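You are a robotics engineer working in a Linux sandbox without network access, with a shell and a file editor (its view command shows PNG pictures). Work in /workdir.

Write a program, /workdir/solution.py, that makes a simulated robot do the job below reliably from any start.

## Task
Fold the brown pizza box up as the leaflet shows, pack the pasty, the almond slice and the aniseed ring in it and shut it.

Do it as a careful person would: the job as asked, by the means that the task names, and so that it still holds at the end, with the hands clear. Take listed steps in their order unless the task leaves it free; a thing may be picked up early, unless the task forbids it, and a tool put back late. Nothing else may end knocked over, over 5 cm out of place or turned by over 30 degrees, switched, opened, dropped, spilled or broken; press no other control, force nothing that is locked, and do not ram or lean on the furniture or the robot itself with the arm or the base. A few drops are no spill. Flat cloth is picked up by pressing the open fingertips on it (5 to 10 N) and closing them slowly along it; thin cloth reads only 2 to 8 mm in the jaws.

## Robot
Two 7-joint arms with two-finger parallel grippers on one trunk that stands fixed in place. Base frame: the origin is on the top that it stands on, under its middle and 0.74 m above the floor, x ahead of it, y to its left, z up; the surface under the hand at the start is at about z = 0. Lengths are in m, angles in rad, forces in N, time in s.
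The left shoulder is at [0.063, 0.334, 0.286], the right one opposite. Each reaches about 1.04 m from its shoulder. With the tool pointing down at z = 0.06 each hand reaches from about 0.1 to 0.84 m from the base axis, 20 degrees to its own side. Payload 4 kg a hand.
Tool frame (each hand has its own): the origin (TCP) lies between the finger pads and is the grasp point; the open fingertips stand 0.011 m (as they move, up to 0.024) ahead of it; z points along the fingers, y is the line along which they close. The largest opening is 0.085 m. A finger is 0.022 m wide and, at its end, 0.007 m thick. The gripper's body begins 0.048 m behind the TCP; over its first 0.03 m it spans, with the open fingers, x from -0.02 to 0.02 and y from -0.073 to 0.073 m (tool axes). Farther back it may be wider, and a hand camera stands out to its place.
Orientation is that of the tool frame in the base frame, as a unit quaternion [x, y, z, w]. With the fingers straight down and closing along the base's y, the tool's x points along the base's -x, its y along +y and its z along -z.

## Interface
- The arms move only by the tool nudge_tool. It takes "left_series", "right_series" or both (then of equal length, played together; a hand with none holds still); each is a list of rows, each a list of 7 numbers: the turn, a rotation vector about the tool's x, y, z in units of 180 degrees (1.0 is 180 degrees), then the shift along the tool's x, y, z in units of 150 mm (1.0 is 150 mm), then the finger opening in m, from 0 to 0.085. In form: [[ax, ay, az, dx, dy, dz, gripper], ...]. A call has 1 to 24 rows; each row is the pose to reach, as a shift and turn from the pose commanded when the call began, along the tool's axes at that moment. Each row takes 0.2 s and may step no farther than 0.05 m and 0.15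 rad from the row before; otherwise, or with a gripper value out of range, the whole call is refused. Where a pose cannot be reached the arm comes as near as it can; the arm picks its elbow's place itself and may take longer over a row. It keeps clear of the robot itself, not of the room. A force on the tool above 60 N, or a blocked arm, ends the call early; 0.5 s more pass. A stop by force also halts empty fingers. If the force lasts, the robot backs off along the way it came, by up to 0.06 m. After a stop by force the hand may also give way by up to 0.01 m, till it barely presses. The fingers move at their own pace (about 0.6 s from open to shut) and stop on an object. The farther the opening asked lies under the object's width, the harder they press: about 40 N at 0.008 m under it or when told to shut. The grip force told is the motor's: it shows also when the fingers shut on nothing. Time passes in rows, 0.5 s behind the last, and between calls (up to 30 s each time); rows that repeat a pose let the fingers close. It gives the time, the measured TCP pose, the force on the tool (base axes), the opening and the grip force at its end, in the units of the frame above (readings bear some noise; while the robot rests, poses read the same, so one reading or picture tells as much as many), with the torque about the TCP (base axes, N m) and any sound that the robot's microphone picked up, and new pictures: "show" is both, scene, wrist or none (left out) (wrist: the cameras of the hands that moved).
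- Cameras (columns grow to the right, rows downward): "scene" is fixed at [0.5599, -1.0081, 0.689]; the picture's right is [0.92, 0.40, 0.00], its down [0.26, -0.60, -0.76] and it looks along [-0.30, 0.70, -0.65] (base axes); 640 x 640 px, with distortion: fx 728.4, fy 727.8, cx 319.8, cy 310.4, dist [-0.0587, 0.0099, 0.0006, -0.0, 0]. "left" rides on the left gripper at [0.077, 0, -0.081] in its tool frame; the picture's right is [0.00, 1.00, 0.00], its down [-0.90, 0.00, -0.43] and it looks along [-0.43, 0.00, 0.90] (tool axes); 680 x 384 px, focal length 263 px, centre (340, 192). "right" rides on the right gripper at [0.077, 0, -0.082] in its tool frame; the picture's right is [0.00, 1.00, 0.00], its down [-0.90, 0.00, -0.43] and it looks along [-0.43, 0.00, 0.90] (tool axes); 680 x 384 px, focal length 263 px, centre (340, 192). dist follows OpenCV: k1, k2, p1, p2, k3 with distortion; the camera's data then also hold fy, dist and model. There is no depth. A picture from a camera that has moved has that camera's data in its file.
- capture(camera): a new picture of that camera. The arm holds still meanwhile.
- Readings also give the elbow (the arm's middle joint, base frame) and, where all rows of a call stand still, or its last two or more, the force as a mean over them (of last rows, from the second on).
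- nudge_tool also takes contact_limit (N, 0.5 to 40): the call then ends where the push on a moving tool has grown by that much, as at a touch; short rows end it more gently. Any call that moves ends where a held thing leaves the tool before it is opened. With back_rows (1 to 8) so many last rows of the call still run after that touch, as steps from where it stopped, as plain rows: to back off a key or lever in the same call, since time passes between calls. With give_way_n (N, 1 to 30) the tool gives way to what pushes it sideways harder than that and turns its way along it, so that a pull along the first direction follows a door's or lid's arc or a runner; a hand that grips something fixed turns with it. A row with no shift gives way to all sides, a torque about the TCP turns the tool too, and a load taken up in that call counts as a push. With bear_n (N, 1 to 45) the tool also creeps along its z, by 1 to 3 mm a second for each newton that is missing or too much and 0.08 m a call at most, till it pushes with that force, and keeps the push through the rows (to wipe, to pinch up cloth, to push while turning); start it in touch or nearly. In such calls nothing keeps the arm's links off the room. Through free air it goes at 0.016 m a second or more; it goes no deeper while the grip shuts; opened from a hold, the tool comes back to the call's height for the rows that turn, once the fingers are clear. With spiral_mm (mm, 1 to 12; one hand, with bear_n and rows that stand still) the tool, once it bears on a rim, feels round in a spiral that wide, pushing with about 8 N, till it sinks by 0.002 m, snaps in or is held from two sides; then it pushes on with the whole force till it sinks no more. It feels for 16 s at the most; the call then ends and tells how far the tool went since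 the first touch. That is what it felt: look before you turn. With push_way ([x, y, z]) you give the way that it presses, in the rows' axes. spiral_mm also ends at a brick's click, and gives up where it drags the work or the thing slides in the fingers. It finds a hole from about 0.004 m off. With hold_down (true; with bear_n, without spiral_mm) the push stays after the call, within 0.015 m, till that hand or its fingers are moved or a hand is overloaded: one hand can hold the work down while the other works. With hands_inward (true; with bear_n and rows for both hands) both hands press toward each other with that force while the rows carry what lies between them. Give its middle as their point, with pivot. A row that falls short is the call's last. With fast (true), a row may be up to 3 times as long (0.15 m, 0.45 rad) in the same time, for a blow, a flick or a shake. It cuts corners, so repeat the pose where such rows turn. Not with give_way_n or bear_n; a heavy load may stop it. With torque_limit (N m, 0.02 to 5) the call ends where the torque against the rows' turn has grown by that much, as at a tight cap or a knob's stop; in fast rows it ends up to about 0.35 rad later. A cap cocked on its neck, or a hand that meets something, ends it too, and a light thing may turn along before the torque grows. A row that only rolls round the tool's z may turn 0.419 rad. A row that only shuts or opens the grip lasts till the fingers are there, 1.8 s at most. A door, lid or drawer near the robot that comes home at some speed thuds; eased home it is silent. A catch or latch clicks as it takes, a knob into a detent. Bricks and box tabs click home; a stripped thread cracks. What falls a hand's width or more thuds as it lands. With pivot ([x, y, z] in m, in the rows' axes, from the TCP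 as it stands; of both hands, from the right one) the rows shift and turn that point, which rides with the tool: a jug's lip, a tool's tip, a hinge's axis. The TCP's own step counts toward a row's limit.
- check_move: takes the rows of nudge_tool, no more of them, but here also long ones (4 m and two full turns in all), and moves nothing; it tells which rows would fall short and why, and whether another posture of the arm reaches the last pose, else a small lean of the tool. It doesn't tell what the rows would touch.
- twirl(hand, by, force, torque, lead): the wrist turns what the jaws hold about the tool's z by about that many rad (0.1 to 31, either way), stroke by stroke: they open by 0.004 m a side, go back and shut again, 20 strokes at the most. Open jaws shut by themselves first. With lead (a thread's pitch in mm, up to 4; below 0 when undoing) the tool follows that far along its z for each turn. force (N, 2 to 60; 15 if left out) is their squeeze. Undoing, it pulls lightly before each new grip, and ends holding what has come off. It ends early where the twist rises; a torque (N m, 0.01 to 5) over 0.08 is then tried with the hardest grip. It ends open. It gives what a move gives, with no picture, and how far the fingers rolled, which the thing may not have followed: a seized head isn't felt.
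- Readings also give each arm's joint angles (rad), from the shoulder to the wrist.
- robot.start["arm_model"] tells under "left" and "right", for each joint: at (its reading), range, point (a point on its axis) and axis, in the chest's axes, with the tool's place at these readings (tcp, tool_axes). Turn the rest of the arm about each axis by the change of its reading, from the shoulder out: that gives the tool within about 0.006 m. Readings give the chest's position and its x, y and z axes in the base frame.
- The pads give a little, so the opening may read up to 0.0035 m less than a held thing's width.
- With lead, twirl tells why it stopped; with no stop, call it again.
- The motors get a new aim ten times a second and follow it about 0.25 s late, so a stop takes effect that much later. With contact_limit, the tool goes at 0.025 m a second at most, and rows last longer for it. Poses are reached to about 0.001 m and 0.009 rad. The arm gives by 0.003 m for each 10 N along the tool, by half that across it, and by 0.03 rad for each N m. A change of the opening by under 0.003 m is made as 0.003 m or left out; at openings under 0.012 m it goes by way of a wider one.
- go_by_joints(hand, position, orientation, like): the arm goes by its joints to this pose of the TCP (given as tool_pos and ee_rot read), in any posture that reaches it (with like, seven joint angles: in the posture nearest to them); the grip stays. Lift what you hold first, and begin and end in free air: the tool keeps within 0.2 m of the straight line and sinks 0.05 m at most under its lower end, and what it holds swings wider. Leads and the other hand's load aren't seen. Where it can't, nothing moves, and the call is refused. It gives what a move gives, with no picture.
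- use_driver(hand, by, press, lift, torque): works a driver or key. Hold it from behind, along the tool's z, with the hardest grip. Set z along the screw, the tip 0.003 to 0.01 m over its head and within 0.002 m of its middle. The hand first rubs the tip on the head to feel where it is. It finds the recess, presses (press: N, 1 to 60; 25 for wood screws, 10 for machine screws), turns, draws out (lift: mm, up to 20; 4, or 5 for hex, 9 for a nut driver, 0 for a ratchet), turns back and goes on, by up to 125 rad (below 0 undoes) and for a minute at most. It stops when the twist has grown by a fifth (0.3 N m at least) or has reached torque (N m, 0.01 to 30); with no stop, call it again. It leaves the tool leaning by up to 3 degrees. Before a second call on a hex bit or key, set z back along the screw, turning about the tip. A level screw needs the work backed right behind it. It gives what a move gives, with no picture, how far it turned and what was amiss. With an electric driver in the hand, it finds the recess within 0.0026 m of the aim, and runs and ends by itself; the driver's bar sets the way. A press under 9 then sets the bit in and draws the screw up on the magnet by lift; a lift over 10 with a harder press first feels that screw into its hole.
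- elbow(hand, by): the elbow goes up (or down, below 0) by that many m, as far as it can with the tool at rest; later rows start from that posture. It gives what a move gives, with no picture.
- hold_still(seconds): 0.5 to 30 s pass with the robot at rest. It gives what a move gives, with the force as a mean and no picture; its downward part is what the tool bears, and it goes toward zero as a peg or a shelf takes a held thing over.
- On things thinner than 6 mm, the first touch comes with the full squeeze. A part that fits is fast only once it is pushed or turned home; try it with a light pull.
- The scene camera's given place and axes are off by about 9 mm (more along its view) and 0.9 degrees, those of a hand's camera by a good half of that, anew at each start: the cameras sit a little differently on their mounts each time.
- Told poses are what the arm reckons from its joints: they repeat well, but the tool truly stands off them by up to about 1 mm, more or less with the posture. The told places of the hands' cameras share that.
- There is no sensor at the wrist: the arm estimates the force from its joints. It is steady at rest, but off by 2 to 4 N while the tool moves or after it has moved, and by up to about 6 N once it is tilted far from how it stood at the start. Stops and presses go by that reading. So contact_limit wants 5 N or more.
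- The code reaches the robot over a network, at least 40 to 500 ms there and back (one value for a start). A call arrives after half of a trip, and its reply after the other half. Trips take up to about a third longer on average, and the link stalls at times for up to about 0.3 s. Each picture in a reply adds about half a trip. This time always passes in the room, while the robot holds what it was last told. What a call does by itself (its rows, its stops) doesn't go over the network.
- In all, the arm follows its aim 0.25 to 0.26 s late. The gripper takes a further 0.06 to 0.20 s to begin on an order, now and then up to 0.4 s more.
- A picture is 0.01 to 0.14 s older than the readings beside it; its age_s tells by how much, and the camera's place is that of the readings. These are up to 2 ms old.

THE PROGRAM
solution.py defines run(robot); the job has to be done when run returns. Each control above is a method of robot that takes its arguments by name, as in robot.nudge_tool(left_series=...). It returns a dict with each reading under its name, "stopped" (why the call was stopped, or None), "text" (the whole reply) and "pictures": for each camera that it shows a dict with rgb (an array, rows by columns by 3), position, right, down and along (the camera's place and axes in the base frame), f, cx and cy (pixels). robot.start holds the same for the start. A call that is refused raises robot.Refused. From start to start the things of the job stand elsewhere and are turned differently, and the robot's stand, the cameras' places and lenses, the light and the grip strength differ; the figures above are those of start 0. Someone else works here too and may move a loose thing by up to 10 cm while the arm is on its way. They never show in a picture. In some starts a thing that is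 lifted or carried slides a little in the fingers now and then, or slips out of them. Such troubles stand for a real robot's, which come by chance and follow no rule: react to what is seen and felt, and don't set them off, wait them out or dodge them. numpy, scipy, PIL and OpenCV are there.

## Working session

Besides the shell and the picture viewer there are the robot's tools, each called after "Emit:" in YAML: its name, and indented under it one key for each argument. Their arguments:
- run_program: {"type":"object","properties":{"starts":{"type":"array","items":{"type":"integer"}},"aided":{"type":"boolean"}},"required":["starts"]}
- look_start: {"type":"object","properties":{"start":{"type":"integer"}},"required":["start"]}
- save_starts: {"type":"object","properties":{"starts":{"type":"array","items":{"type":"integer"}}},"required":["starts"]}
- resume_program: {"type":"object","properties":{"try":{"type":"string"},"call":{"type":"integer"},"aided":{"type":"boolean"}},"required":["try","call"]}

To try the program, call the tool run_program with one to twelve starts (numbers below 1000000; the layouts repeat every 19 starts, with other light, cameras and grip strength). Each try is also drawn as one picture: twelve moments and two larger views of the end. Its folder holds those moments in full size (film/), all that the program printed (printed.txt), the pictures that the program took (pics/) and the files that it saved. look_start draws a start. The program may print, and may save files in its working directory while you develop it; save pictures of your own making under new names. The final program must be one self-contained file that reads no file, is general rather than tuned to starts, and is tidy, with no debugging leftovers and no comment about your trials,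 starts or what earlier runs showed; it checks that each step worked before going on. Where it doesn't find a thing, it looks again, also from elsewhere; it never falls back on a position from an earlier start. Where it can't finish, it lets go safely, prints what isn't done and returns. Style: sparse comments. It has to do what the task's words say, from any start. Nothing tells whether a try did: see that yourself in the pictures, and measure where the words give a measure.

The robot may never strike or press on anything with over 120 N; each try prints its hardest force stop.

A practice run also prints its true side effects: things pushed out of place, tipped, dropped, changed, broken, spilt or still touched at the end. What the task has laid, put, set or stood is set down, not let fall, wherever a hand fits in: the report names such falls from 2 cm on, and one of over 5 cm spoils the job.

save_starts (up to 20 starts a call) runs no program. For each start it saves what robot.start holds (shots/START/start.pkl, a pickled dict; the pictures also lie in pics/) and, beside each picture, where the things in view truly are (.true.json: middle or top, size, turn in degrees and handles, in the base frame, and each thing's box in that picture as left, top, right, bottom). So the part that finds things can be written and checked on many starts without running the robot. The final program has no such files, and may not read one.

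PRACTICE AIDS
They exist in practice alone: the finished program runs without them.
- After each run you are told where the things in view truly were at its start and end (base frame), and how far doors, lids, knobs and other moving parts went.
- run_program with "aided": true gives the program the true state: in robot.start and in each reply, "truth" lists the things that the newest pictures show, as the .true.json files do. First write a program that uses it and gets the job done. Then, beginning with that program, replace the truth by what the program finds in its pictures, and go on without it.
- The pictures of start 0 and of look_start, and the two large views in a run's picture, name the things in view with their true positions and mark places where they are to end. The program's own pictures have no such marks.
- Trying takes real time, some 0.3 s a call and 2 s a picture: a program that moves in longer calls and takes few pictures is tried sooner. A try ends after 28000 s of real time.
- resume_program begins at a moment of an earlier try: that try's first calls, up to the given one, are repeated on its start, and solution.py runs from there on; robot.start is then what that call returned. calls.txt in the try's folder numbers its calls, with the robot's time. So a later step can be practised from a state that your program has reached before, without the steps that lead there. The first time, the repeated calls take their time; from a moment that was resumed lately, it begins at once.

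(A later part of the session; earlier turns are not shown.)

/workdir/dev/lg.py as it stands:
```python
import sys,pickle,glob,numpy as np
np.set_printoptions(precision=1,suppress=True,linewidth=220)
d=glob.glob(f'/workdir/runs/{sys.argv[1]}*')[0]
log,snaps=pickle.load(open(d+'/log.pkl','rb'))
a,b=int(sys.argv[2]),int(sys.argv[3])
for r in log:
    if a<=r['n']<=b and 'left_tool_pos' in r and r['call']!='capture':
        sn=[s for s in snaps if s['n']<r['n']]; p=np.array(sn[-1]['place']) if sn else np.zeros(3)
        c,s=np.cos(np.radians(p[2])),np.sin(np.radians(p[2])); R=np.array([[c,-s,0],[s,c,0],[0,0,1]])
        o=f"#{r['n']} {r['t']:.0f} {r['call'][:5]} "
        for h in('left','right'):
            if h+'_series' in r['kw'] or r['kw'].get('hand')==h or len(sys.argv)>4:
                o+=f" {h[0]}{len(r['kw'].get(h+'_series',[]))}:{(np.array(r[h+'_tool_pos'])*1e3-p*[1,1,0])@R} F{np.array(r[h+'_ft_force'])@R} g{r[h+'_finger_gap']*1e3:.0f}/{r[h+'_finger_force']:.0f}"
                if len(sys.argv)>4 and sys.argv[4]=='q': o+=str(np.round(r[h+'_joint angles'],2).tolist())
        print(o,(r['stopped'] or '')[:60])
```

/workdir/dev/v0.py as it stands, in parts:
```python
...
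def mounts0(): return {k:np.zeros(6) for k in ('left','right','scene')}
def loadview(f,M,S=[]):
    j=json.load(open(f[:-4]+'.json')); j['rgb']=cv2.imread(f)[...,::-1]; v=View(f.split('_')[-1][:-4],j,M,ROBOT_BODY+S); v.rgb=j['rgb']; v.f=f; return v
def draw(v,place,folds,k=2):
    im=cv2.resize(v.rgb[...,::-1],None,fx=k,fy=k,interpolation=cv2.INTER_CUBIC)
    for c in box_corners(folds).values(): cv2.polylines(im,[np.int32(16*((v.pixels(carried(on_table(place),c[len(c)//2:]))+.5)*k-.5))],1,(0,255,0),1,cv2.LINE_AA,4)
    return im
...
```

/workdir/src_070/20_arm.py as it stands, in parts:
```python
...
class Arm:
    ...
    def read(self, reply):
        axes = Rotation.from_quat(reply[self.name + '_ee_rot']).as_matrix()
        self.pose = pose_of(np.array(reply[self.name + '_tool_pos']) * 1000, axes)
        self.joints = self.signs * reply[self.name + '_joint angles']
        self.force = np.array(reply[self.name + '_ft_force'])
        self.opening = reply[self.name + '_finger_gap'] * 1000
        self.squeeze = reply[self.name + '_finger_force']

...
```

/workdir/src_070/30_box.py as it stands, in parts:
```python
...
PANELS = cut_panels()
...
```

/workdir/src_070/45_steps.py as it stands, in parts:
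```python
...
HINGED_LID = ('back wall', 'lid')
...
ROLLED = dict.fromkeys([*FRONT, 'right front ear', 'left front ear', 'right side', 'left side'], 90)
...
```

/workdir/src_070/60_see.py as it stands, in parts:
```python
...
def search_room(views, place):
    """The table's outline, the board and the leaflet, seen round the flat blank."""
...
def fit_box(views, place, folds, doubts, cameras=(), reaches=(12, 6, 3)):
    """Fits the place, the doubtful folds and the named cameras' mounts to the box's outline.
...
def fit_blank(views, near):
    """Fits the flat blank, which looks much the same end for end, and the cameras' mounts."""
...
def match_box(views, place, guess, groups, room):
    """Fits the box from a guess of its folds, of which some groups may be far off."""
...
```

View /tmp/o.png

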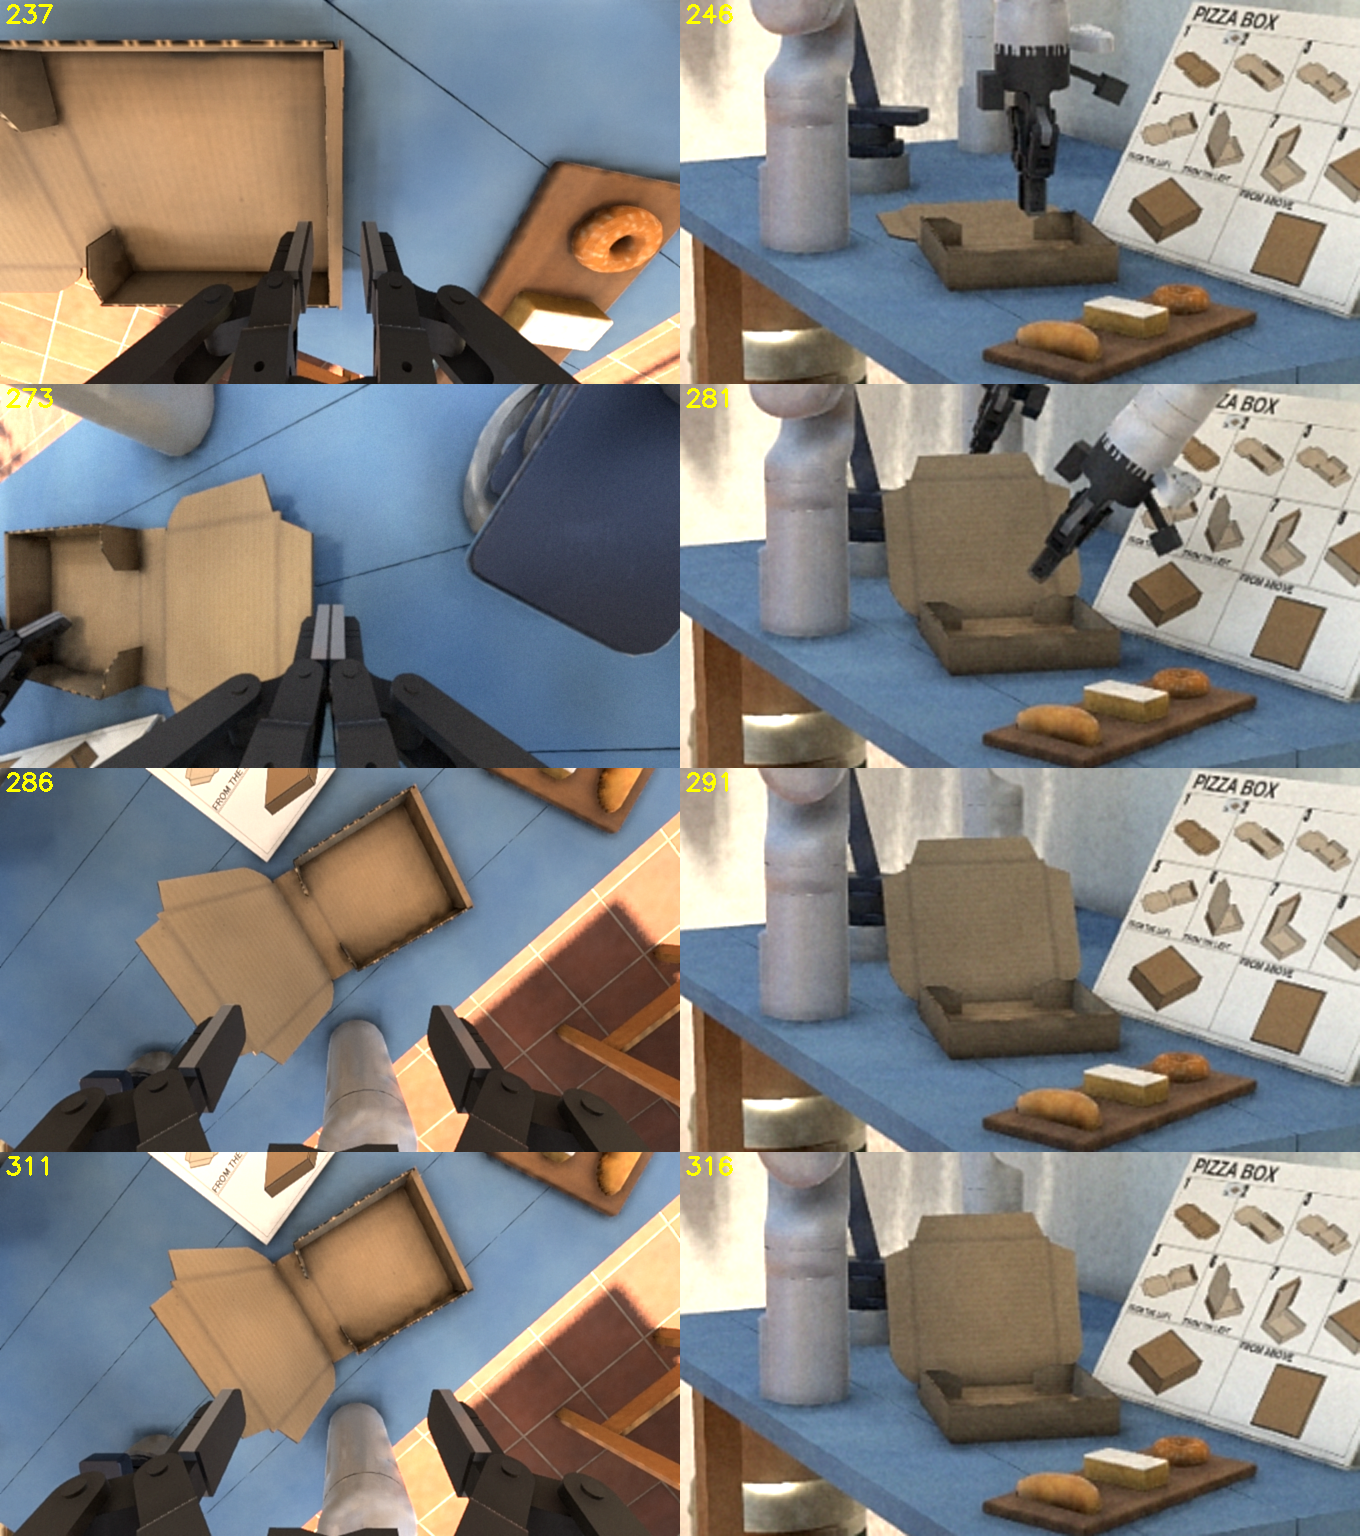

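```bash
cd /workdir && sed -n 250,380p runs/070_start106/calls.txt | awk '{printf "%s:%s:%s  ", $1,$2,substr($4,1,1)} END{print ""}'; grep -n "def raise_lid" -A32 src/40_moves.py; grep -n "back wall" runs/061_start49/trace.txt | head
```

```text
250:497.1:c  251:499.3:n  252:499.4:c  253:499.5:c  254:501.2:n  255:506.7:n  256:511.6:n  257:514.0:n  258:514.1:c  259:514.2:c  260:514.3:c  261:520.7:g  262:525.6:g  263:529.7:g  264:531.1:n  265:531.2:c  266:531.3:c  267:534.5:n  268:534.6:c  269:534.7:c  270:534.8:c  271:540.7:g  272:542.3:n  273:545.7:g  274:545.8:c  275:545.9:c  276:546.1:c  277:548.4:n  278:548.5:c  279:548.6:c  280:550.3:n  281:555.7:n  282:559.8:n  283:562.2:n  284:562.3:c  285:562.4:c  286:562.5:c  287:570.9:g  288:574.3:g  289:575.6:n  290:575.7:c  291:575.8:c  292:579.2:n  293:579.3:c  294:579.4:c  295:579.5:c  296:584.7:g  297:586.1:n  298:590.1:g  299:590.2:c  300:590.3:c  301:590.4:c  302:592.7:n  303:592.8:c  304:592.9:c  305:594.6:n  306:600.6:n  307:605.6:n  308:608.0:n  309:608.0:c  310:608.2:c  311:608.3:c  312:615.4:g  313:621.0:g  314:625.3:g  315:626.7:n  316:626.7:c  317:626.9:c  318:630.9:n  319:631.0:c  320:631.1:c  321:631.2:c  322:636.5:g  323:638.0:n  324:641.5:g  325:641.5:c  326:641.7:c  327:641.8:c  328:644.1:n  329:644.2:c  330:644.3:c  331:646.0:n  332:652.0:n  333:657.2:n  334:659.5:n  335:659.6:c  336:659.7:c  337:659.9:c  338:667.8:g  339:671.3:g  340:672.8:n  341:672.9:c  342:673.0:c  343:676.5:n  344:676.6:c  345:676.7:c  346:676.8:c  347:683.5:g  348:684.8:n  349:688.9:g  350:688.9:c  351:689.0:c  352:689.2:c  353:691.5:n  354:691.5:c  355:691.7:c  356:693.4:n  357:699.4:n  358:704.4:n  359:706.9:n  360:706.9:c  361:707.1:c  362:707.2:c  363:715.8:g  364:719.1:g  365:723.1:g  366:724.5:n  367:724.5:c  368:724.6:c  369:728.4:n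  370:728.5:c  371:728.6:c  372:728.8:c  373:735.5:g  374:736.9:n  375:741.0:g  376:741.0:c  377:741.1:c  378:741.3:c  379:754.2:g  380:758.3:g  
224:def raise_lid(wall, lid, end, camera_side, lean, pause):
225-    """Stands the lid up by its end, then pushes the back wall upright from behind."""
226-    def tilted(tilt):
227-        return turn(X, -tilt) @ turn(Y, lean) @ down(camera_side)
228-
229-    def lifting(wall, lid, push=0, beyond=0, above=0):
230-        axes = tilted(np.interp(wall + lid, [30, 80], [20, 44]))
231-        under = np.interp(wall + lid, [20, 55], [22, 38]) * axes[:, 2]
232-        at = lid_point(wall, lid, end, -1.4) + under + (0, beyond, above)
233-        return touch(at, axes, 0, corner(axes, -Y, 12), (0, *-push * ray(wall + lid)))
234-
235-    def behind(wall, lid, length, push=0, pause=0):
236-        axes = tilted(44)
237-        return touch(lid_point(wall, lid, length, -1.4), axes, 0, corner(axes, -Y),
238-                     (0, *push * ray(wall + 100)), pause)
239-
240-    return [lifting(wall, lid, 0, 20, 50), lifting(wall, lid, 0, 20), lifting(wall, lid, 2),
241-            *(lifting(*folds) for folds in np.linspace((wall, lid, 3), (12, 62, 0), 8)[1:]),
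242-            behind(8, 77, end - 42), behind(6, 79, 90), behind(8, 72, 25),
243-            behind(20, 66, 22, 3), behind(35, 58, 20, 5), behind(50, 52, 20, 5), behind(65, 48, 20, 5),
244-            behind(78, 46, 20, 5), behind(93, 44, 20, 6, pause),
245-            behind(70, 40, 20), behind(50, 35, 20), behind(30, 30, 20), behind(10, 35, 50),
246-            touch((0, 270, 150), tilted(25))]
247-
248-
249-def lay_back(wall, lid, axes):
250-    """Presses the raised lid down to the table again."""
251-    def pressing(part, length=178, above=1.4, pause=0):
252-        return touch(lid_point(wall * part, lid * part, length, above), axes, 0, corner(axes, Y),
253-                     pause=pause)
254-
255-    return [pressing(1, 240, 25), pressing(1, 178, 25), *map(pressing, (1, 0.8, 0.6, 0.4, 0.2)),
256-            pressing(0.1, pause=2), pressing(0.3), pressing(0.3, 178, 60)]
27:#238 479s STEP fold up the back wall l:at[ -9. 339.] tilt49@56 cam162 r:at[ 22. -25.] tilt38@-30 cam-30
40:#330 642s STEP fold up the back wall l:at[-10. 305.] tilt49@56 cam-18 r:at[ 13. -43.] tilt38@-60 cam-60
```

```bash
cd /workdir && sed -n 20,45p runs/061_start49/trace.txt | cut -c1-220; python dev/lg.py 061_start49 244 254 a | cut -c1-260; grep -h -A3 "STEP fold up the back wall" runs/06[15]_start*/trace.txt | grep -v "^--" | cut -c1-170 | head -30
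```

```text
#189 400s     True [ 251.4 -416.3   76.8] err[ 3.4 -1.3  0.1] fw=96(89)
#189 400s STEP click the tabs home r:at[  0. -86.] tilt0@-180 cam0 l:at[22. 25.] tilt38@30 cam-150
#205 422s     True [ 248.5 -415.5   76.4] err[-0.  -0.5 -0.5] 
#205 422s SLIDE
#219 454s     [ 308.9 -372.1   28.2] err[ 0.7 -2.6 -0.3] 
#219 454s STEP lift the lid off the table l:at[-35. 342.] tilt5@90 cam180 r:at[ 22. -25.] tilt20@-30 cam60 [-0.0 7N] [0.4 10N] [0.1 10N]
#238 479s     True [ 309.2 -369.1   28.5] err[ 1.2  0.5 -0.1] bw=-1 lid=16(14)
#238 479s STEP fold up the back wall l:at[ -9. 339.] tilt49@56 cam162 r:at[ 22. -25.] tilt38@-30 cam-30
#254 512s     True [ 309.6 -371.7   28.4] err[ 0.9 -2.2 -0.1] bw=35(38) lid=42(38)
#254 512s STEP lay the lid back l:at[  0. 152.] tilt20@90 cam0 r:at[ 22. -25.] tilt38@-30 cam-30
#260 524s     pre [ 309.6 -371.7   28.6] err[ 0.8 -2.2  0. ] bw=36(38) lid=40(38) rw=0 lw=0
#270 538s     True [ 309.2 -370.2   28.7] err[ 0.5 -0.7  0.2] bw=7 lid=12(16)
#270 538s STEP crease the right wing r:at[120. 190.] tilt13@68 cam91 l:at[-30. 235.] tilt38@150 cam-30 [0.5 9N] [1.2 15N] [0.1 16N] [1.3 8N]
#290 569s     True [ 309.1 -368.5   28.7] err[0.3 1.3 0.3] rw=42(52)
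#290 569s STEP crease the left wing l:at[-120.  265.] tilt13@112 cam-91 r:at[ 35. 215.] tilt20@-0 cam0 [0.6 7N] [1.1 17N] [0.2 19N] [3.1 8N]
#310 603s     True [ 309.7 -371.6   28.5] err[ 1.5 -1.4  0.2] lw=54
#310 603s STEP fold in the flap l:at[ 35. 342.] tilt5@90 cam-0 r:at[ -0. 175.] tilt38@-90 cam-0 [-0.0 9N] [0.5 18N] [0.1 20N] [1.9 4N]
#330 642s     True [ 308.8 -371.    28.5] err[ 0.8 -0.7  0.3] flap=90(94)
#330 642s SLIDE
#330 642s     [ 308.8 -371.    28.5] err[ 0.8 -0.7  0.3] 
#330 642s STEP fold up the back wall l:at[-10. 305.] tilt49@56 cam-18 r:at[ 13. -43.] tilt38@-60 cam-60
#347 694s     True [ 310.5 -373.5   28.7] err[ 1.5 -1.   0. ] bw=43(48) lid=37(31)
#347 694s PACK
#347 694s   look right 290 pas1.79e[ 2.2 -3.3] alm2.00e[-0.6 -2.5] ani1.72e[-0. -3.] pas1.68e[ 4.4 -4.1]
#363 741s    grip 35.2 3.3
#368 750s   look right 290 pas1.81e[ 0.1 -2.8] alm0.47 alm0.45 ani0.93
#245 497 nudge  l0:[ -8.6 361.1 101.4] F[ 0.3 -0.7  0.9] g0/31 r4:[ 27.1 -28.5  34.5] F[ 0.6 -1.  -0.1] g0/29 
#248 499 nudge  l0:[ -8.6 361.1 101.4] F[ 0.2 -0.8  0.7] g0/31 r5:[ 27.2 -28.1  28. ] F[-1.5  1.5 24. ] g0/31 
#249 504 nudge  l24:[  0.6 146.5  57.7] F[ 0.3  4.3 -1.5] g0/30 r0:[ 27.2 -28.2  28. ] F[-1.4  1.3 23.8] g0/31 
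#250 509 nudge  l19:[ 10.6 279.4 170.3] F[-1.4 -0.4 -0.8] g0/32 r0:[ 27.2 -28.4  28. ] F[-1.9  0.5 24. ] g0/31 
#251 512 nudge  l0:[ 10.4 279.1 169.8] F[-1.2 -0.1 -0.9] g0/31 r9:[ 27.5 -28.7 101.4] F[ 1.  -1.  -0.1] g0/30 
#238 570s STEP fold up the back wall l:at[ -9. 339.] tilt49@56 cam162 r:at[ -0. -50.] tilt20@-90 cam-90
#254 603s     True [ 386.8 -302.4   63.7] err[ 0.1 -0.9  0. ] bw=41(39) lid=38
#254 603s STEP lay the lid back l:at[  0. 143.] tilt32@36 cam171 r:at[ -0. -50.] tilt20@-90 cam-90
#260 615s     pre [ 387.8 -302.1   63.8] err[ 1.  -0.6  0.1] bw=41 lid=37 rw=0 lw=0
#355 846s STEP fold up the back wall l:at[ -9. 310.] tilt49@56 cam162 r:at[ 13. -43.] tilt38@-60 cam-60
#373 888s     True [ 356.9 -274.8   64.2] err[ 0.4 -0.8 -0. ] bw=48 lid=28
#373 888s PACK
#373 888s   look right 290 pas1.81e[ 2.5 -2.7] alm2.00e[ 0.8 -1. ] ani1.88e[ 1.2 -1.3] pas1.74e[ 2.3 -1.5]
#234 487s STEP fold up the back wall l:at[  0. 338.] tilt44@90 cam0 r:at[-22. -25.] tilt38@-150 cam-150
#250 527s     True [ 332.5 -345.5   28.7] err[ 0.2  1.  -0.1] bw=37 lid=38
#250 527s STEP lay the lid back l:at[  0. 162.] tilt20@90 cam0 r:at[-22. -25.] tilt38@-150 cam-150
#256 537s     pre [ 333.  -345.8   28.7] err[ 0.7  0.7 -0. ] bw=39(37) lid=35(36) rw=0 lw=0
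#325 657s STEP fold up the back wall l:at[  0. 305.] tilt44@90 cam0 r:at[-13. -43.] tilt38@-120 cam-120
#343 710s     True [ 333.4 -346.7   28.5] err[ 1.4  1.1 -0. ] bw=46 lid=31(29)
#343 710s PACK
#343 710s   look right 290 pas1.80e[ 3.1 -1.1] alm2.00e[0.7 0.7] ani1.84e[1.3 0.7] pas1.81e[ 3.1 -2.8]
#237 490s STEP fold up the back wall l:at[  0. 339.] tilt44@90 cam0 r:at[ 22. -25.] tilt38@-30 cam-30
#253 521s     True [ 303.1 -491.5    6.3] err[-0.2  0.5  0.4] bw=36 lid=36
#253 521s STEP lay the lid back l:at[  0. 170.] tilt20@90 cam0 r:at[ 22. -25.] tilt38@-30 cam-30
#259 531s     pre [ 303.7 -491.9    6.3] err[0.4 0.1 0.3] bw=38 lid=35 rw=0 lw=0
#343 696s STEP fold up the back wall l:at[  0. 306.] tilt44@90 cam0 r:at[ 13. -43.] tilt38@-60 cam-60
#361 745s     True [ 317.1 -521.8   -0.1] err[-0.6  0.7 -0.2] bw=49(46) lid=28
#361 745s PACK
#361 745s   look right 290 pas1.67e[ 3.  -1.9] alm2.00e[0.7 0.4] ani1.80e[ 0.5 -0.6] pas1.71e[ 0.5 -3.1]
#236 545s STEP fold up the back wall l:at[  0. 339.] tilt44@90 cam0 r:at[-22. -25.] tilt38@-150 cam-150
#252 580s     True [ 351.8 -548.7    9.2] err[-0.7  1.3 -0. ] bw=36 lid=35
#252 580s STEP lay the lid back l:at[  0. 176.] tilt32@144 cam9 r:at[-22. -25.] tilt38@-150 cam-150
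#258 591s     pre [ 351.8 -549.     9.2] err[-0.7  1.  -0.1] bw=37 lid=33 rw=0 lw=0
#339 751s STEP fold up the back wall l:at[ 10. 302.] tilt49@124 cam-162 r:at[-13. -43.] tilt38@-120 cam-120
#357 804s     True [ 352.6 -549.4    3.1] err[1.1 1.1 0.3] bw=51(46) lid=21(25) flap=108(96)
```

```bash
cd /workdir && cat dev/resume.py; cat dev/x3.py; cat dev/build.sh; cat dev/trace.py | head -90; cat dev/mr.py
```

```text
# resume.py RUN CALL xfile : builds solution.py with restore(robot)->job at that call
exec(open('/workdir/dev/v0.py').read())
import os
log,snaps,_=runlog(sys.argv[1]); n=int(sys.argv[2]); s=[s for s in snaps if s['n']<=n][-1]
d=glob.glob(f'/workdir/runs/{sys.argv[1]}*')[0]; st=pickle.load(open(f"/workdir/shots/{int(d.split('start')[-1])%19}/start.pkl",'rb'))
arms=[Arm(h,st) for h in('left','right')]
for l in log:
    if l['n']>n or l['call']=='capture': continue
    last=l
    for a in arms:
        a.read(l); k=l['kw']
        if 'aims' in l: a.aim,a.gap=l['aims'][a.name]; continue
        if l['call']=='go_by_joints' and k['hand']==a.name: a.aim=pose_of(np.array(k['position'])*1e3,Rotation.from_quat(k['orientation']).as_matrix())
        if a.name+'_series' in k: r=np.array(k[a.name+'_series'][-1]); a.aim=a.aim@pose_of(r[3:6]*150,Rotation.from_rotvec(r[:3]*np.pi).as_matrix()); a.gap=r[6]*1e3
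        if l['stopped']: a.aim=a.pose
J=lambda x: json.loads(json.dumps(x,default=lambda o:o.tolist()))
left=[x for x in snaps if x['n']<=n and 'left' in x][-1]['left']
state=J(dict({k:s[k] for k in('place','folds','mounts','room','clicks','tag')},left=left,n=n,aims={a.name:(a.aim,a.gap) for a in arms},start={k:v for k,v in last.items() if k.startswith(('left_','right_','chest'))}|{'arm_model':st['arm_model']}))
open('/tmp/restore.py','w').write(f'''

_S={state!r}
def restore(robot):
    robot.start=_S['start']; robot.n=_S['n']; job=Job(robot); job.place=np.array(_S['place']); job.folds|=_S['folds']; job.room=Room(*map(np.array,_S['room']))
    job.rig.mounts.update({{k:np.array(v) for k,v in _S['mounts'].items()}}); job.rig.clicks=_S['clicks']
    for a in job.arms: a.aim,a.gap=np.array(_S['aims'][a.name][0]),_S['aims'][a.name][1]
    robot.say('RESUME'); return job
def rest_of(job,groups):
    L=[x for x in _S['left'] if 'lead' not in x[0] and 'shut' not in x[0]]; g=[list(x) for x in groups[len(groups)-len(L):]]; g[0]=[m for m in g[0] if m(job.folds).name in L[0]]; return g
def show(job,arm,tag=''):
    s=job.rig.robot; R=job.frame[:3,:3]
    s.say(tag,(arm.pose[:3,3]+tip_length(arm.opening)*arm.pose[:3,2]-job.frame[:3,3])@R,'F',arm.force@R,f'g{{arm.opening:.1f}}/{{arm.squeeze:.0f}}',' '.join(f"{{_SH[k]}}={{t['now']:.0f}}" for k,t in s.truth.items() if k in _WATCH and t['n']==s.n))
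''')
os.system('sh /workdir/dev/build.sh /tmp/restore.py '+' '.join(sys.argv[3:]))
def run(robot):
    job=restore(robot)
    try:
        if 'lead' not in _S['left'][0][0] and 'shut' not in _S['left'][0][0]:
            if _S['tag']!='pack': job.fold(rest_of(job,FOLDING))
            job.pack()
        job.shut()
    finally: job.leave()
cd /workdir; cat src/*.py "$@" dev/trace.py > solution.py


# ======== development tracing (not part of the final program)
import pickle as _pk, traceback as _tb
np.set_printoptions(precision=1, suppress=True, linewidth=220)
_SH={'inner wall':'iw','rim':'wt','front wall':'fw','right front ear':'rfe','left front ear':'lfe','right back ear':'rbe','left back ear':'lbe','right side':'rs','left side':'ls','back wall':'bw','lid':'lid','flap':'flap','right wing':'rw','left wing':'lw','right tab':'rt','left tab':'lt'}
_TN={'wall top':'rim','lid flap':'flap','right lid wing':'right wing','left lid wing':'left wing'}
class _Spy:
    def __init__(s, robot):
        s.r=robot; s.start=robot.start; s.Refused=robot.Refused; s.log=[]; s.n=0; s.t=0; s.truth={}; s.lines=[]; s.snaps=[]; s.pics=0
    def __getattr__(s, name):
        def call(**kw):
            s.n+=1
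            try: r=getattr(s.r,name)(**kw)
            except s.Refused as e: s.say('REFUSED',name,e); raise
            s.t=r.get('t',s.t); s.pics+=name=='capture'
            tr={_TN.get(n:=t['name'].replace('brown pizza box ',''),n):t|{'n':s.n} for t in r.get('truth',[])}; s.truth.update(tr)
            s.log.append({k:v for k,v in r.items() if k not in('pictures','truth')}|{'call':name,'kw':kw,'n':s.n,'truth':tr})
            ex=[l for l in r['text'].split('\n') if any(k in l for k in ('stopped','reach','heard'))]
            if ex: s.say('  !',*[l[:150] for l in ex])
            return r
        return call
    def say(s,*a):
        l=f'#{s.n} {s.t:.0f}s '+' '.join(map(str,a)); s.lines+=[l]*(l not in s.lines[-1:]); open('trace.txt','w').write('\n'.join(s.lines)+'\n')
    def true_place(s):
        P={'right side':(86.5,0),'left side':(-86.5,0),'front wall':(0,-91.5),'back wall':(0,91.5)}; fresh={n:t for n,t in s.truth.items() if t['n']>s.n-4}
        A=[complex(*v) for n,v in P.items() if n in fresh]; Q=[complex(*fresh[n]['pivot'][:2])*1e3 for n in P if n in fresh]
        if len(A)<2: return None,fresh
        A=np.array(A);Q=np.array(Q); a=np.angle(np.sum((Q-Q.mean())*np.conj(A-A.mean()))); o=Q.mean()-A.mean()*np.exp(1j*a)
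        return np.array([o.real,o.imag,np.degrees(a)]),fresh
def _state(job,names=()):
    s=job.rig.robot; p,fresh=s.true_place()
    return f"{job.place} err{wrap(job.place-p) if p is not None else ''} "+' '.join(f"{_SH[n]}={a:.0f}"+(f"({fresh[n]['now']:.0f})" if n in fresh and abs(fresh[n]['now']-a)>1.5 else '') for n,a in job.folds.items() if n in names or n in fresh and abs(fresh[n]['now']-a)>7)
def _wrap(name,before=None,after=None):
    f=getattr(Job,name)
    def g(job,*a,**k):
        if before: before(job,*a,**k)
        try: r=f(job,*a,**k)
        except Exception as e: job.rig.robot.say('  EXC in',name,repr(e)[:200]); raise
        if after: after(job,r,*a,**k)
        return r
    setattr(Job,name,g)
def _snap(job,tag,**more):
    s=job.rig.robot
    s.snaps.append(dict(tag=tag,n=s.n,pics=s.pics,place=job.place.tolist(),folds={k:float(v) for k,v in job.folds.items()},mounts={k:v.tolist() for k,v in job.rig.mounts.items()},room=[job.room.table.tolist(),job.room.board.tolist(),job.room.leaflet.tolist()],clicks=job.rig.clicks,true=s.true_place(),**more))
    _pk.dump((s.log,s.snaps),open('log.pkl','wb'))
def _way(p): w=p.ways[len(p.ways)//2]; z=w.pose[:3,2]; return f"{p.arm.name[0]}:at{p.ways[0].at[:2].round()} tilt{np.degrees(np.arccos(-z[2])):.0f}@{np.degrees(np.arctan2(-z[1],-z[0])):.0f} cam{np.degrees(np.arctan2(w.pose[1,0],w.pose[0,0])):.0f}"
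_wrap('survey',after=lambda j,r:(j.rig.robot.say('SURVEY',_state(j),'board',j.room.board,'leaflet',j.room.leaflet,*j.rig.mounts.values()),_snap(j,'survey')))
_wrap('choose',before=lambda j,g:_snap(j,'choose',left=[[m(j.folds).name for m in x] for x in g]))
_wrap('attempt',before=lambda j,m,parts:j.rig.robot.say('STEP',m(j.folds).name,*map(_way,parts)),after=None)
_wrap('meets',after=lambda j,r,st:j.rig.robot.say('   ',r,_state(j,sum(st.wanted,()))))
_wrap('confirm');_wrap('carry')
_wrap('slide',before=lambda j,*a:j.rig.robot.say('SLIDE'),after=lambda j,r,*a:j.rig.robot.say('   ',_state(j)))
_wrap('measure',before=lambda j,v,names=(),g=():_snap(j,'measure',views=len(v),names=list(names),guesses=list(g)),after=lambda j,r,v,names=(),g=():(_snap(j,'measured'),not names and j.folds['lid']+j.folds['back wall']>40 and j.rig.robot.say('    pre',_state(j,('back wall','lid','right wing','left wing')))))
_wrap('look_from',before=lambda j,arm,t,h,*a:j.room and any(j.folds.values()) and j.rig.robot.say('  look',arm.name,h))
_sf=search_food
def search_food(v,food,*a):
    R=r,sc=_sf(v,food,*a); t=_SPY[0].truth.get(food.name)
    _SPY[0].lines[-1]+=f" {food.name[:3]}{sc:.2f}"+('' if sc<1 else f"e{r[:2]-np.array(t['centre'][:2])*1e3}" if t else f'{r.round()}')
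    return R
_wrap('pack',before=lambda j:(_snap(j,'pack'),j.rig.robot.say('PACK')))
_SPY=[]
_tk=track
def track(p,P):
    r=_tk(p,P)
    if norm(r-p)>12: _SPY[0].say('  TRACKED',p,r,[(t['centre'],t['yaw']) for k,t in _SPY[0].truth.items() if k in('leaflet','baking board')])
    return r
_gg=Rig.grip_gently
def _g(r,arm,w): _gg(r,arm,w); r.robot.say(f'   grip {arm.gap:.1f} {arm.squeeze}')
Rig.grip_gently=_g
_vw=Rig.views
def _v(r,*c):
    V=_vw(r,*c)
    for v,l in zip(V,r.robot.log[-len(V):]): l['told']=v.told
    return V
Rig.views=_v
_ft=Rig.play
def _p(r,tracks,frame=np.eye(4),**k):
    _ft(r,tracks,frame,**k)
    for arm,w in tracks.items():
        if w[-1].check=='grip': r.robot.lines[-1]+=f' g{arm.opening:.1f}'
        elif w[-1].check=='free': r.robot.lines[-1]+=f' f{norm(arm.force):.0f}'
        elif w[-1].check:
            way=moved(w[-1],frame); al=way.force/norm(way.force); r.robot.lines[-1]+=f" [{((arm.pose@np.linalg.inv(way.pose)@[*way.at,1])[:3]-way.at)@al:.1f} {-arm.force@al:.0f}N]"
Rig.play=_p
_nt=Rig.note
def _n(r,reply):
    _nt(r,reply); r.robot.log[-1]['aims']={a.name:(a.aim,a.gap) for a in r.arms}; return reply
Rig.note=_n
_run=run
# re-run measures offline with all the pictures taken in them: mr.py RUN:N ... ; draws the two worst views of each
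exec(open('/workdir/dev/v0.py').read())
out=[]
_mf=misfit; LAST=[0]; _fb=fit_box
def fit_box(*a): LAST[0]=_fb(*a); return LAST[0]
for arg in sys.argv[1:]:
    run,n=arg.split(':')
    log,snaps,rv=runlog(run); i=[i for i,s in enumerate(snaps) if s['tag']=='measure' and s['n']<=int(n)][-1]; s=snaps[i]
    place0,folds0,M,room=unsnap(s); changed=[tuple(n) for n in s['names']]
    end=snaps[i+1]['pics']-(snaps[i+1].get('views') or 0) if i+1<len(snaps) else 10**6
    allv=rv(s['pics']-s['views'],end,M); folds0=(s.get("guesses") or [folds0])[0]
    for n in sorted({s['views'],len(allv)}):
        views=allv[:n]; ok=match_box(views,place0,folds0,changed,room); place,folds,doubt=LAST[0]
        print(arg,s['n'],n,bool(ok),place,f'doubt {doubt:.2f} misfit {misfit(views,place,folds):.3f} {misfit(views,place,folds,room):.3f}',[round(float(misfit([v],place,folds,room)),3) for v in views])
    print('   true',s['true'][0],{k:(round(folds[k]),round(t['now'])) for k,t in s['true'][1].items() if k in folds and abs(t['now']-folds[k])>3})
    for v in sorted(views,key=lambda v:-np.nan_to_num(misfit([v],place,folds,room),posinf=0)*v.brown[box_cover(v,place,folds)].sum())[:2]:
        im=draw(v,place,folds,1); c=box_cover(v,place,folds)
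        im[v.blue&ndimage.binary_erosion(c,iterations=4)]=(255,0,255); im[v.card_on_table(room)&~ndimage.binary_dilation(c,iterations=4)]=(0,0,255)
        if v.camera=='scene': im=cv2.getRectSubPix(im,(680,384),tuple(v.pixels(carried(on_table(place),np.array([[0,60,30.]])))[0]))
        out.append(cv2.resize(im,None,fx=.75,fy=.75,interpolation=cv2.INTER_AREA))
cv2.imwrite('/tmp/o.png',np.vstack([np.hstack(out[i:i+2]) for i in range(0,len(out),2)]))
```

```bash
cd /workdir && cat dev/v0.py; cat runs/070_start106/pics/273_left.json; echo; sed -n 1,135p src/60_see.py
```

```text
import sys,pickle,time,glob,json
sys.path.insert(0,'/workdir/dev')
exec(''.join(open(f).read() for f in sorted(glob.glob('/workdir/src/*.py'))))
from maps import T
np.set_printoptions(precision=2,suppress=True,linewidth=200)
def pl(t): return np.array([t['centre'][0]*1e3,t['centre'][1]*1e3,t['yaw']])
def mounts0(): return {k:np.zeros(6) for k in ('left','right','scene')}
def loadview(f,M,S=[]):
    j=json.load(open(f[:-4]+'.json')); j['rgb']=cv2.imread(f)[...,::-1]; v=View(f.split('_')[-1][:-4],j,M,ROBOT_BODY+S); v.rgb=j['rgb']; v.f=f; return v
def draw(v,place,folds,k=2):
    im=cv2.resize(v.rgb[...,::-1],None,fx=k,fy=k,interpolation=cv2.INTER_CUBIC)
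    for c in box_corners(folds).values(): cv2.polylines(im,[np.int32(16*((v.pixels(carried(on_table(place),c[len(c)//2:]))+.5)*k-.5))],1,(0,255,0),1,cv2.LINE_AA,4)
    return im
ARMS=[Arm(h,pickle.load(open('/workdir/shots/0/start.pkl','rb'))) for h in ('left','right')]
def runlog(run):
    d=glob.glob(f'/workdir/runs/{run}*')[0] if '_' not in run else '/workdir/runs/'+run
    log,snaps=pickle.load(open(d+'/log.pkl','rb')); caps=[l for l in log if l['call']=='capture']; F=sorted(glob.glob(d+'/pics/*.png'),key=lambda f:int(f.split('/')[-1].split('_')[0]))[-len(caps):]
    def views(a,b,M):
        V=[]
        for f,c in zip(F[a:b],caps[a:b]):
            for l in [l for l in log[:c['n']] if 'left_joint angles' in l and l['n']<c['n']][-1:]:
                for arm in ARMS: arm.read(l)
            V.append(loadview(f,M,[s for arm in ARMS for s in arm.solids]))
        for v,l in zip(V,caps[a:b]): v.told=l['told']; v.n=l['n']; v.truth=l['truth']
        return V
    return log,snaps,views
def unsnap(s): return np.array(s['place']),s['folds'],{k:np.array(v) for k,v in s['mounts'].items()},Room(np.float64(cv2.boxPoints(cv2.minAreaRect(np.float32(s['room'][0])))),*map(np.array,s['room'][1:]))
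{"position": [0.0775, -0.0359, 0.2018], "right": [-0.4697, 0.8126, -0.3451], "down": [0.8641, 0.5032, 0.0088], "along": [0.1808, -0.294, -0.9385], "f": 262.6, "cx": 340.0, "cy": 192.0, "age_s": 0.139}
# ---------------------------------------------------------------- seeing

TABLE_COLOUR = np.float32([75, 100, 125])
TUCKED = {'ear': 45, 'wing': 70, 'lid': 85, 'flap': 85}  # folded farther, these lie within the walls' outline


class View:
    """A picture, sorted by colour, and where it was taken from."""

    def __init__(self, camera, picture, mounts, robot):
        self.camera, self.mounts = camera, mounts
        self.told = pose_of(np.array(picture['position']) * 1000,
                            np.column_stack([picture[axis] for axis in ('right', 'down', 'along')]))
        self.focal = np.array([picture['f'], picture.get('fy', picture['f'])])
        self.centre = np.array([picture['cx'], picture['cy']]) - 0.5
        self.distortion = picture.get('dist')
        colours = np.float32(picture['rgb']) + 6
        bluish = (colours[..., 2] > 1.25 * colours[..., 0]) & (colours[..., 1] > 40)
        if bluish.mean() > 0.005:
            colours *= TABLE_COLOUR / np.median(colours[bluish], axis=0)
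        red, blue = colours[..., 0], colours[..., 2]
        self.warmth = (red - blue) / (red + blue)
        warmth, self.light = (cv2.GaussianBlur(image, (0, 0), 0.8) for image in (self.warmth, colours.mean(-1)))
        self.hidden = self.cover(solid_corners(solid) for solid in robot
                                 if clearance(self.told[None, :3, 3], 0, [solid]) > 0)
        lit = (self.light > 30) & ~self.hidden
        self.blue, self.brown = lit & (warmth < -0.12), lit & (warmth > 0.11)
        self.card = self.brown & (warmth < 0.27)
        self.white = lit & (self.light > 110) & (abs(warmth) < 0.09)

    @property
    def pose(self):
        mount = self.mounts[self.camera]
        return self.told @ pose_of(mount[:3], Rotation.from_rotvec(np.radians(mount[3:])).as_matrix())

    def pixels(self, points):
        pose = self.pose
        local = (points - pose[:3, 3]) @ pose[:3, :3]
        slope = np.clip(local[..., :2] / np.maximum(local[..., 2:], 1), -60, 60)
        if self.distortion is not None:
            k1, k2, p1, p2, k3 = self.distortion
            square = np.minimum((slope ** 2).sum(-1, keepdims=True), 1)
            slope = (slope * (1 + square * (k1 + square * (k2 + square * k3)) + 2 * slope @ [[p2], [p1]])
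                     + square * [p2, p1])
        return slope * self.focal + self.centre

    def cover(self, bodies):
        """The pixels covered by convex bodies, each given by its corners."""
        mask, pose = np.zeros(self.warmth.shape, np.uint8), self.pose
        for corners in bodies:
            depth = (corners - pose[:3, 3]) @ pose[:3, 2:3] - 10
            ahead, behind = np.nonzero((depth > 0) & (depth.T < 0))
            cuts = (corners[behind] * depth[ahead] - corners[ahead] * depth[behind]) / (depth[ahead] - depth[behind])
            if len(corners := np.vstack([corners[depth[:, 0] > 0], cuts])):
                cv2.fillConvexPoly(mask, cv2.convexHull(np.int32(16 * self.pixels(corners))), 1, shift=4)
        return mask > 0

    def over_table(self, room, margin):
        """The pixels that look at the table, past the leaflet and the robot."""
        rows, columns = np.indices(self.warmth.shape)
        rays = np.dstack([(np.dstack([columns, rows]) - self.centre) / self.focal, 1 + 0 * rows]) @ self.pose[:3, :3].T
        ground = self.pose[:3, 3] + rays * self.pose[2, 3] / np.maximum(-rays[..., 2:], 0.01)
        leaflet = self.cover([solid_corners(leaflet_solid(room.leaflet), 12)])
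        return (room.inside(ground) > margin) & ~leaflet & ~self.hidden

    def card_on_table(self, room):
        return self.card & self.over_table(room, 15) & ~self.cover([solid_corners(board_solid(room.board))])


def sample(image, pixels, order=0):
    return ndimage.map_coordinates(image, [pixels[..., 1], pixels[..., 0]], np.float32, order)


def grid_around(place, reach, steps):
    axes = [centre + step * np.arange(-(far // step), far // step + 1)
            for centre, far, step in zip(place, reach, steps)]
    return np.stack(np.meshgrid(*axes, indexing='ij'), -1)


def collect(places, probes):
    """What the points that go with a thing collect from their images, with the thing at some places."""
    return sum(sample(image, view.pixels(carried(on_table(places), points))).mean(-1) for view, image, points in probes)


def search(near, reach, probes, count=18):
    """The place where a thing's probes collect the most, and how much."""
    def narrow(place, steps):
        grid = grid_around(place, 1.7 * steps, steps / 3)
        scores = collect(grid, probes)
        best = grid[scores >= scores.max() - 1e-6]
        place = best[norm(best - np.median(best, 0)).argmin()]
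        return narrow(place, steps / 3) if steps[0] > 2 else (place, scores.max())

    steps = np.divide(reach, count)
    grid = grid_around(near, reach, steps)
    scores = ndimage.gaussian_filter(np.array([collect(places, probes) for places in grid]), 0.5)
    peaks = scores == ndimage.maximum_filter(scores, 5)
    return max((narrow(place, steps) for place in grid[peaks][np.argsort(-scores[peaks])[:6]]),
               key=lambda found: found[1])


def track(place, probes):
    """Where a thing stands now: where it stood, unless it is plainly seen elsewhere."""
    found, score = search(place, (120, 120, 30), probes, 6)
    return found if score > max(1.3, collect(place, probes) + 0.8) else place


def box_cover(view, place, folds):
    return view.cover(carried(on_table(place), corners) for corners in box_corners(folds).values())


def search_box(views, near, reach, folds):
    corners = box_corners(folds)
    card = np.vstack([0.8 * c[:len(c) // 2] + 0.2 * c.mean(0) for c in corners.values()])
    hull = cv2.convexHull(np.float32(np.vstack(list(corners.values()))[:, :2]))[:, 0]
    beside = np.array([[*(p + 28 * p / norm(p)), 0] for a, b in zip(hull, np.roll(hull, 1, 0))
                       for p in np.linspace(a, b, int(norm(b - a) / 50) + 1, endpoint=False)])
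    return search(near, reach, [probe for view in views for probe in (
        (view, 1.0 * view.card - view.blue, card), (view, 1.0 * view.blue - view.card, beside))])[0]


def board_probes(views, place, folds):
    probes = []
    for view in views:
        box = box_cover(view, place, folds)
        wood, ground = 1.0 * (view.brown & ~box), 1.0 * (view.blue | box & view.brown)
        probes += [(view, wood - ground - view.white, rectangle(52, 124, 12, 30)),
                   (view, ground - wood, rectangle(65, 138, 6, 30))]
    return probes


def leaflet_probes(views, place, folds):
    face = leaflet_solid((0, 0, 0)).pose @ pose_of(-100 * Y, turn(X, 90))
    probes = []
    for view in views:
```

```bash
cd /workdir && cat > dev/r106.py <<'E'
exec(open('/workdir/dev/v0.py').read())
M=mounts0()
def V(*ns): return [loadview(glob.glob(f'/workdir/runs/070_start106/pics/{n:03d}_*.png')[0],M) for n in ns]
t=time.time()
folds=dict.fromkeys(list(PANELS)[1:],0)
vs=V(9,10,11,15,20,24,27,30,34)
wrong,doubt,place=fit_blank(vs[:-2],np.array([263,-429,18.]))
place,_,_=fit_box(vs,place,folds,{},list(M),(8,4,3)); print(wrong,doubt,place,M,time.time()-t)
room=search_room(vs,place)
pickle.dump((M,tuple(room)),open('/tmp/m106.pkl','wb'))
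f=folds|ROLLED|{'right back ear':86,'left back ear':86}
out=[]
for ns,g in (((269,270,271),(1,15)),((286,287),(20,45)),((311,312),(20,45)),((337,338),(20,45)),((362,363),(20,45))):
    vs=V(*ns); p,ff,d=match_box(vs,np.array([312,-370,28.]),f|dict(zip(HINGED_LID,g)),[HINGED_LID],room)
    print(ns,p,{k:round(v) for k,v in ff.items()},d,time.time()-t)
    out.append(draw(vs[0],p,ff,2))
cv2.imwrite('/tmp/o.png',np.vstack(out[:2]))
E
OMP_NUM_THREADS=1 timeout 200 python dev/r106.py
```

```text
0.0 0.16501391357137374 [ 262.75 -428.38   17.76] {'left': array([ 2.89,  3.95,  4.07, -0.1 ,  0.24, -0.26]), 'right': array([ 3.62,  1.8 , -1.58,  0.26, -0.2 , -0.51]), 'scene': array([11.31,  5.  ,  4.01,  0.12, -0.1 , -0.03])} 12.739028692245483Traceback (most recent call last):
  File "/workdir/dev/r106.py", line 10, in <module>
    pickle.dump((M,tuple(room)),open('/tmp/m106.pkl','wb'))
                   ~~~~~^^^^^^
TypeError: 'Room' object is not iterable
```

View /tmp/o.png

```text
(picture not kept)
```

```bash
cd /workdir && sed -i 's/tuple(room)/(room.table,room.board,room.leaflet)/' dev/r106.py && OMP_NUM_THREADS=1 timeout 200 python dev/r106.py
```

```text
0.0 0.16501391357137374 [ 262.75 -428.38   17.76] {'left': array([ 2.89,  3.95,  4.07, -0.1 ,  0.24, -0.26]), 'right': array([ 3.62,  1.8 , -1.58,  0.26, -0.2 , -0.51]), 'scene': array([11.31,  5.  ,  4.01,  0.12, -0.1 , -0.03])} 12.38900113105774
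(269, 270, 271) [ 314.34 -356.92   30.14] {'front wall': 90, 'rim': 90, 'inner wall': 90, 'back wall': 2, 'lid': 12, 'flap': 0, 'right side': 90, 'right front ear': 90, 'right back ear': 86, 'right wing': 0, 'right tab': 0, 'left side': 90, 'left front ear': 90, 'left back ear': 86, 'left wing': 0, 'left tab': 0} 0.12091688791810105 20.489615201950073
(286, 287) [ 314.6  -359.37   30.82] {'front wall': 90, 'rim': 90, 'inner wall': 90, 'back wall': 9, 'lid': 52, 'flap': 0, 'right side': 90, 'right front ear': 90, 'right back ear': 86, 'right wing': 0, 'right tab': 0, 'left side': 90, 'left front ear': 90, 'left back ear': 86, 'left wing': 0, 'left tab': 0} 0.12074879938068789 21.699025630950928
(311, 312) [ 314.96 -360.06   30.85] {'front wall': 90, 'rim': 90, 'inner wall': 90, 'back wall': 10, 'lid': 59, 'flap': 0, 'right side': 90, 'right front ear': 90, 'right back ear': 86, 'right wing': 0, 'right tab': 0, 'left side': 90, 'left front ear': 90, 'left back ear': 86, 'left wing': 0, 'left tab': 0} 0.11838055760665671 22.900033950805664
(337, 338) [ 314.46 -360.34   30.85] {'front wall': 90, 'rim': 90, 'inner wall': 90, 'back wall': 10, 'lid': 63, 'flap': 0, 'right side': 90, 'right front ear': 90, 'right back ear': 86, 'right wing': 0, 'right tab': 0, 'left side': 90, 'left front ear': 90, 'left back ear': 86, 'left wing': 0, 'left tab': 0} 0.11813175951387232 24.062098264694214
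(362, 363) [ 314.65 -360.61   30.78] {'front wall': 90, 'rim': 90, 'inner wall': 90, 'back wall': 17, 'lid': 58, 'flap': 0, 'right side': 90, 'right front ear': 90, 'right back ear': 86, 'right wing': 0, 'right tab': 0, 'left side': 90, 'left front ear': 90, 'left back ear': 86, 'left wing': 0, 'left tab': 0} 0.1432778148419679 25.271893978118896
```

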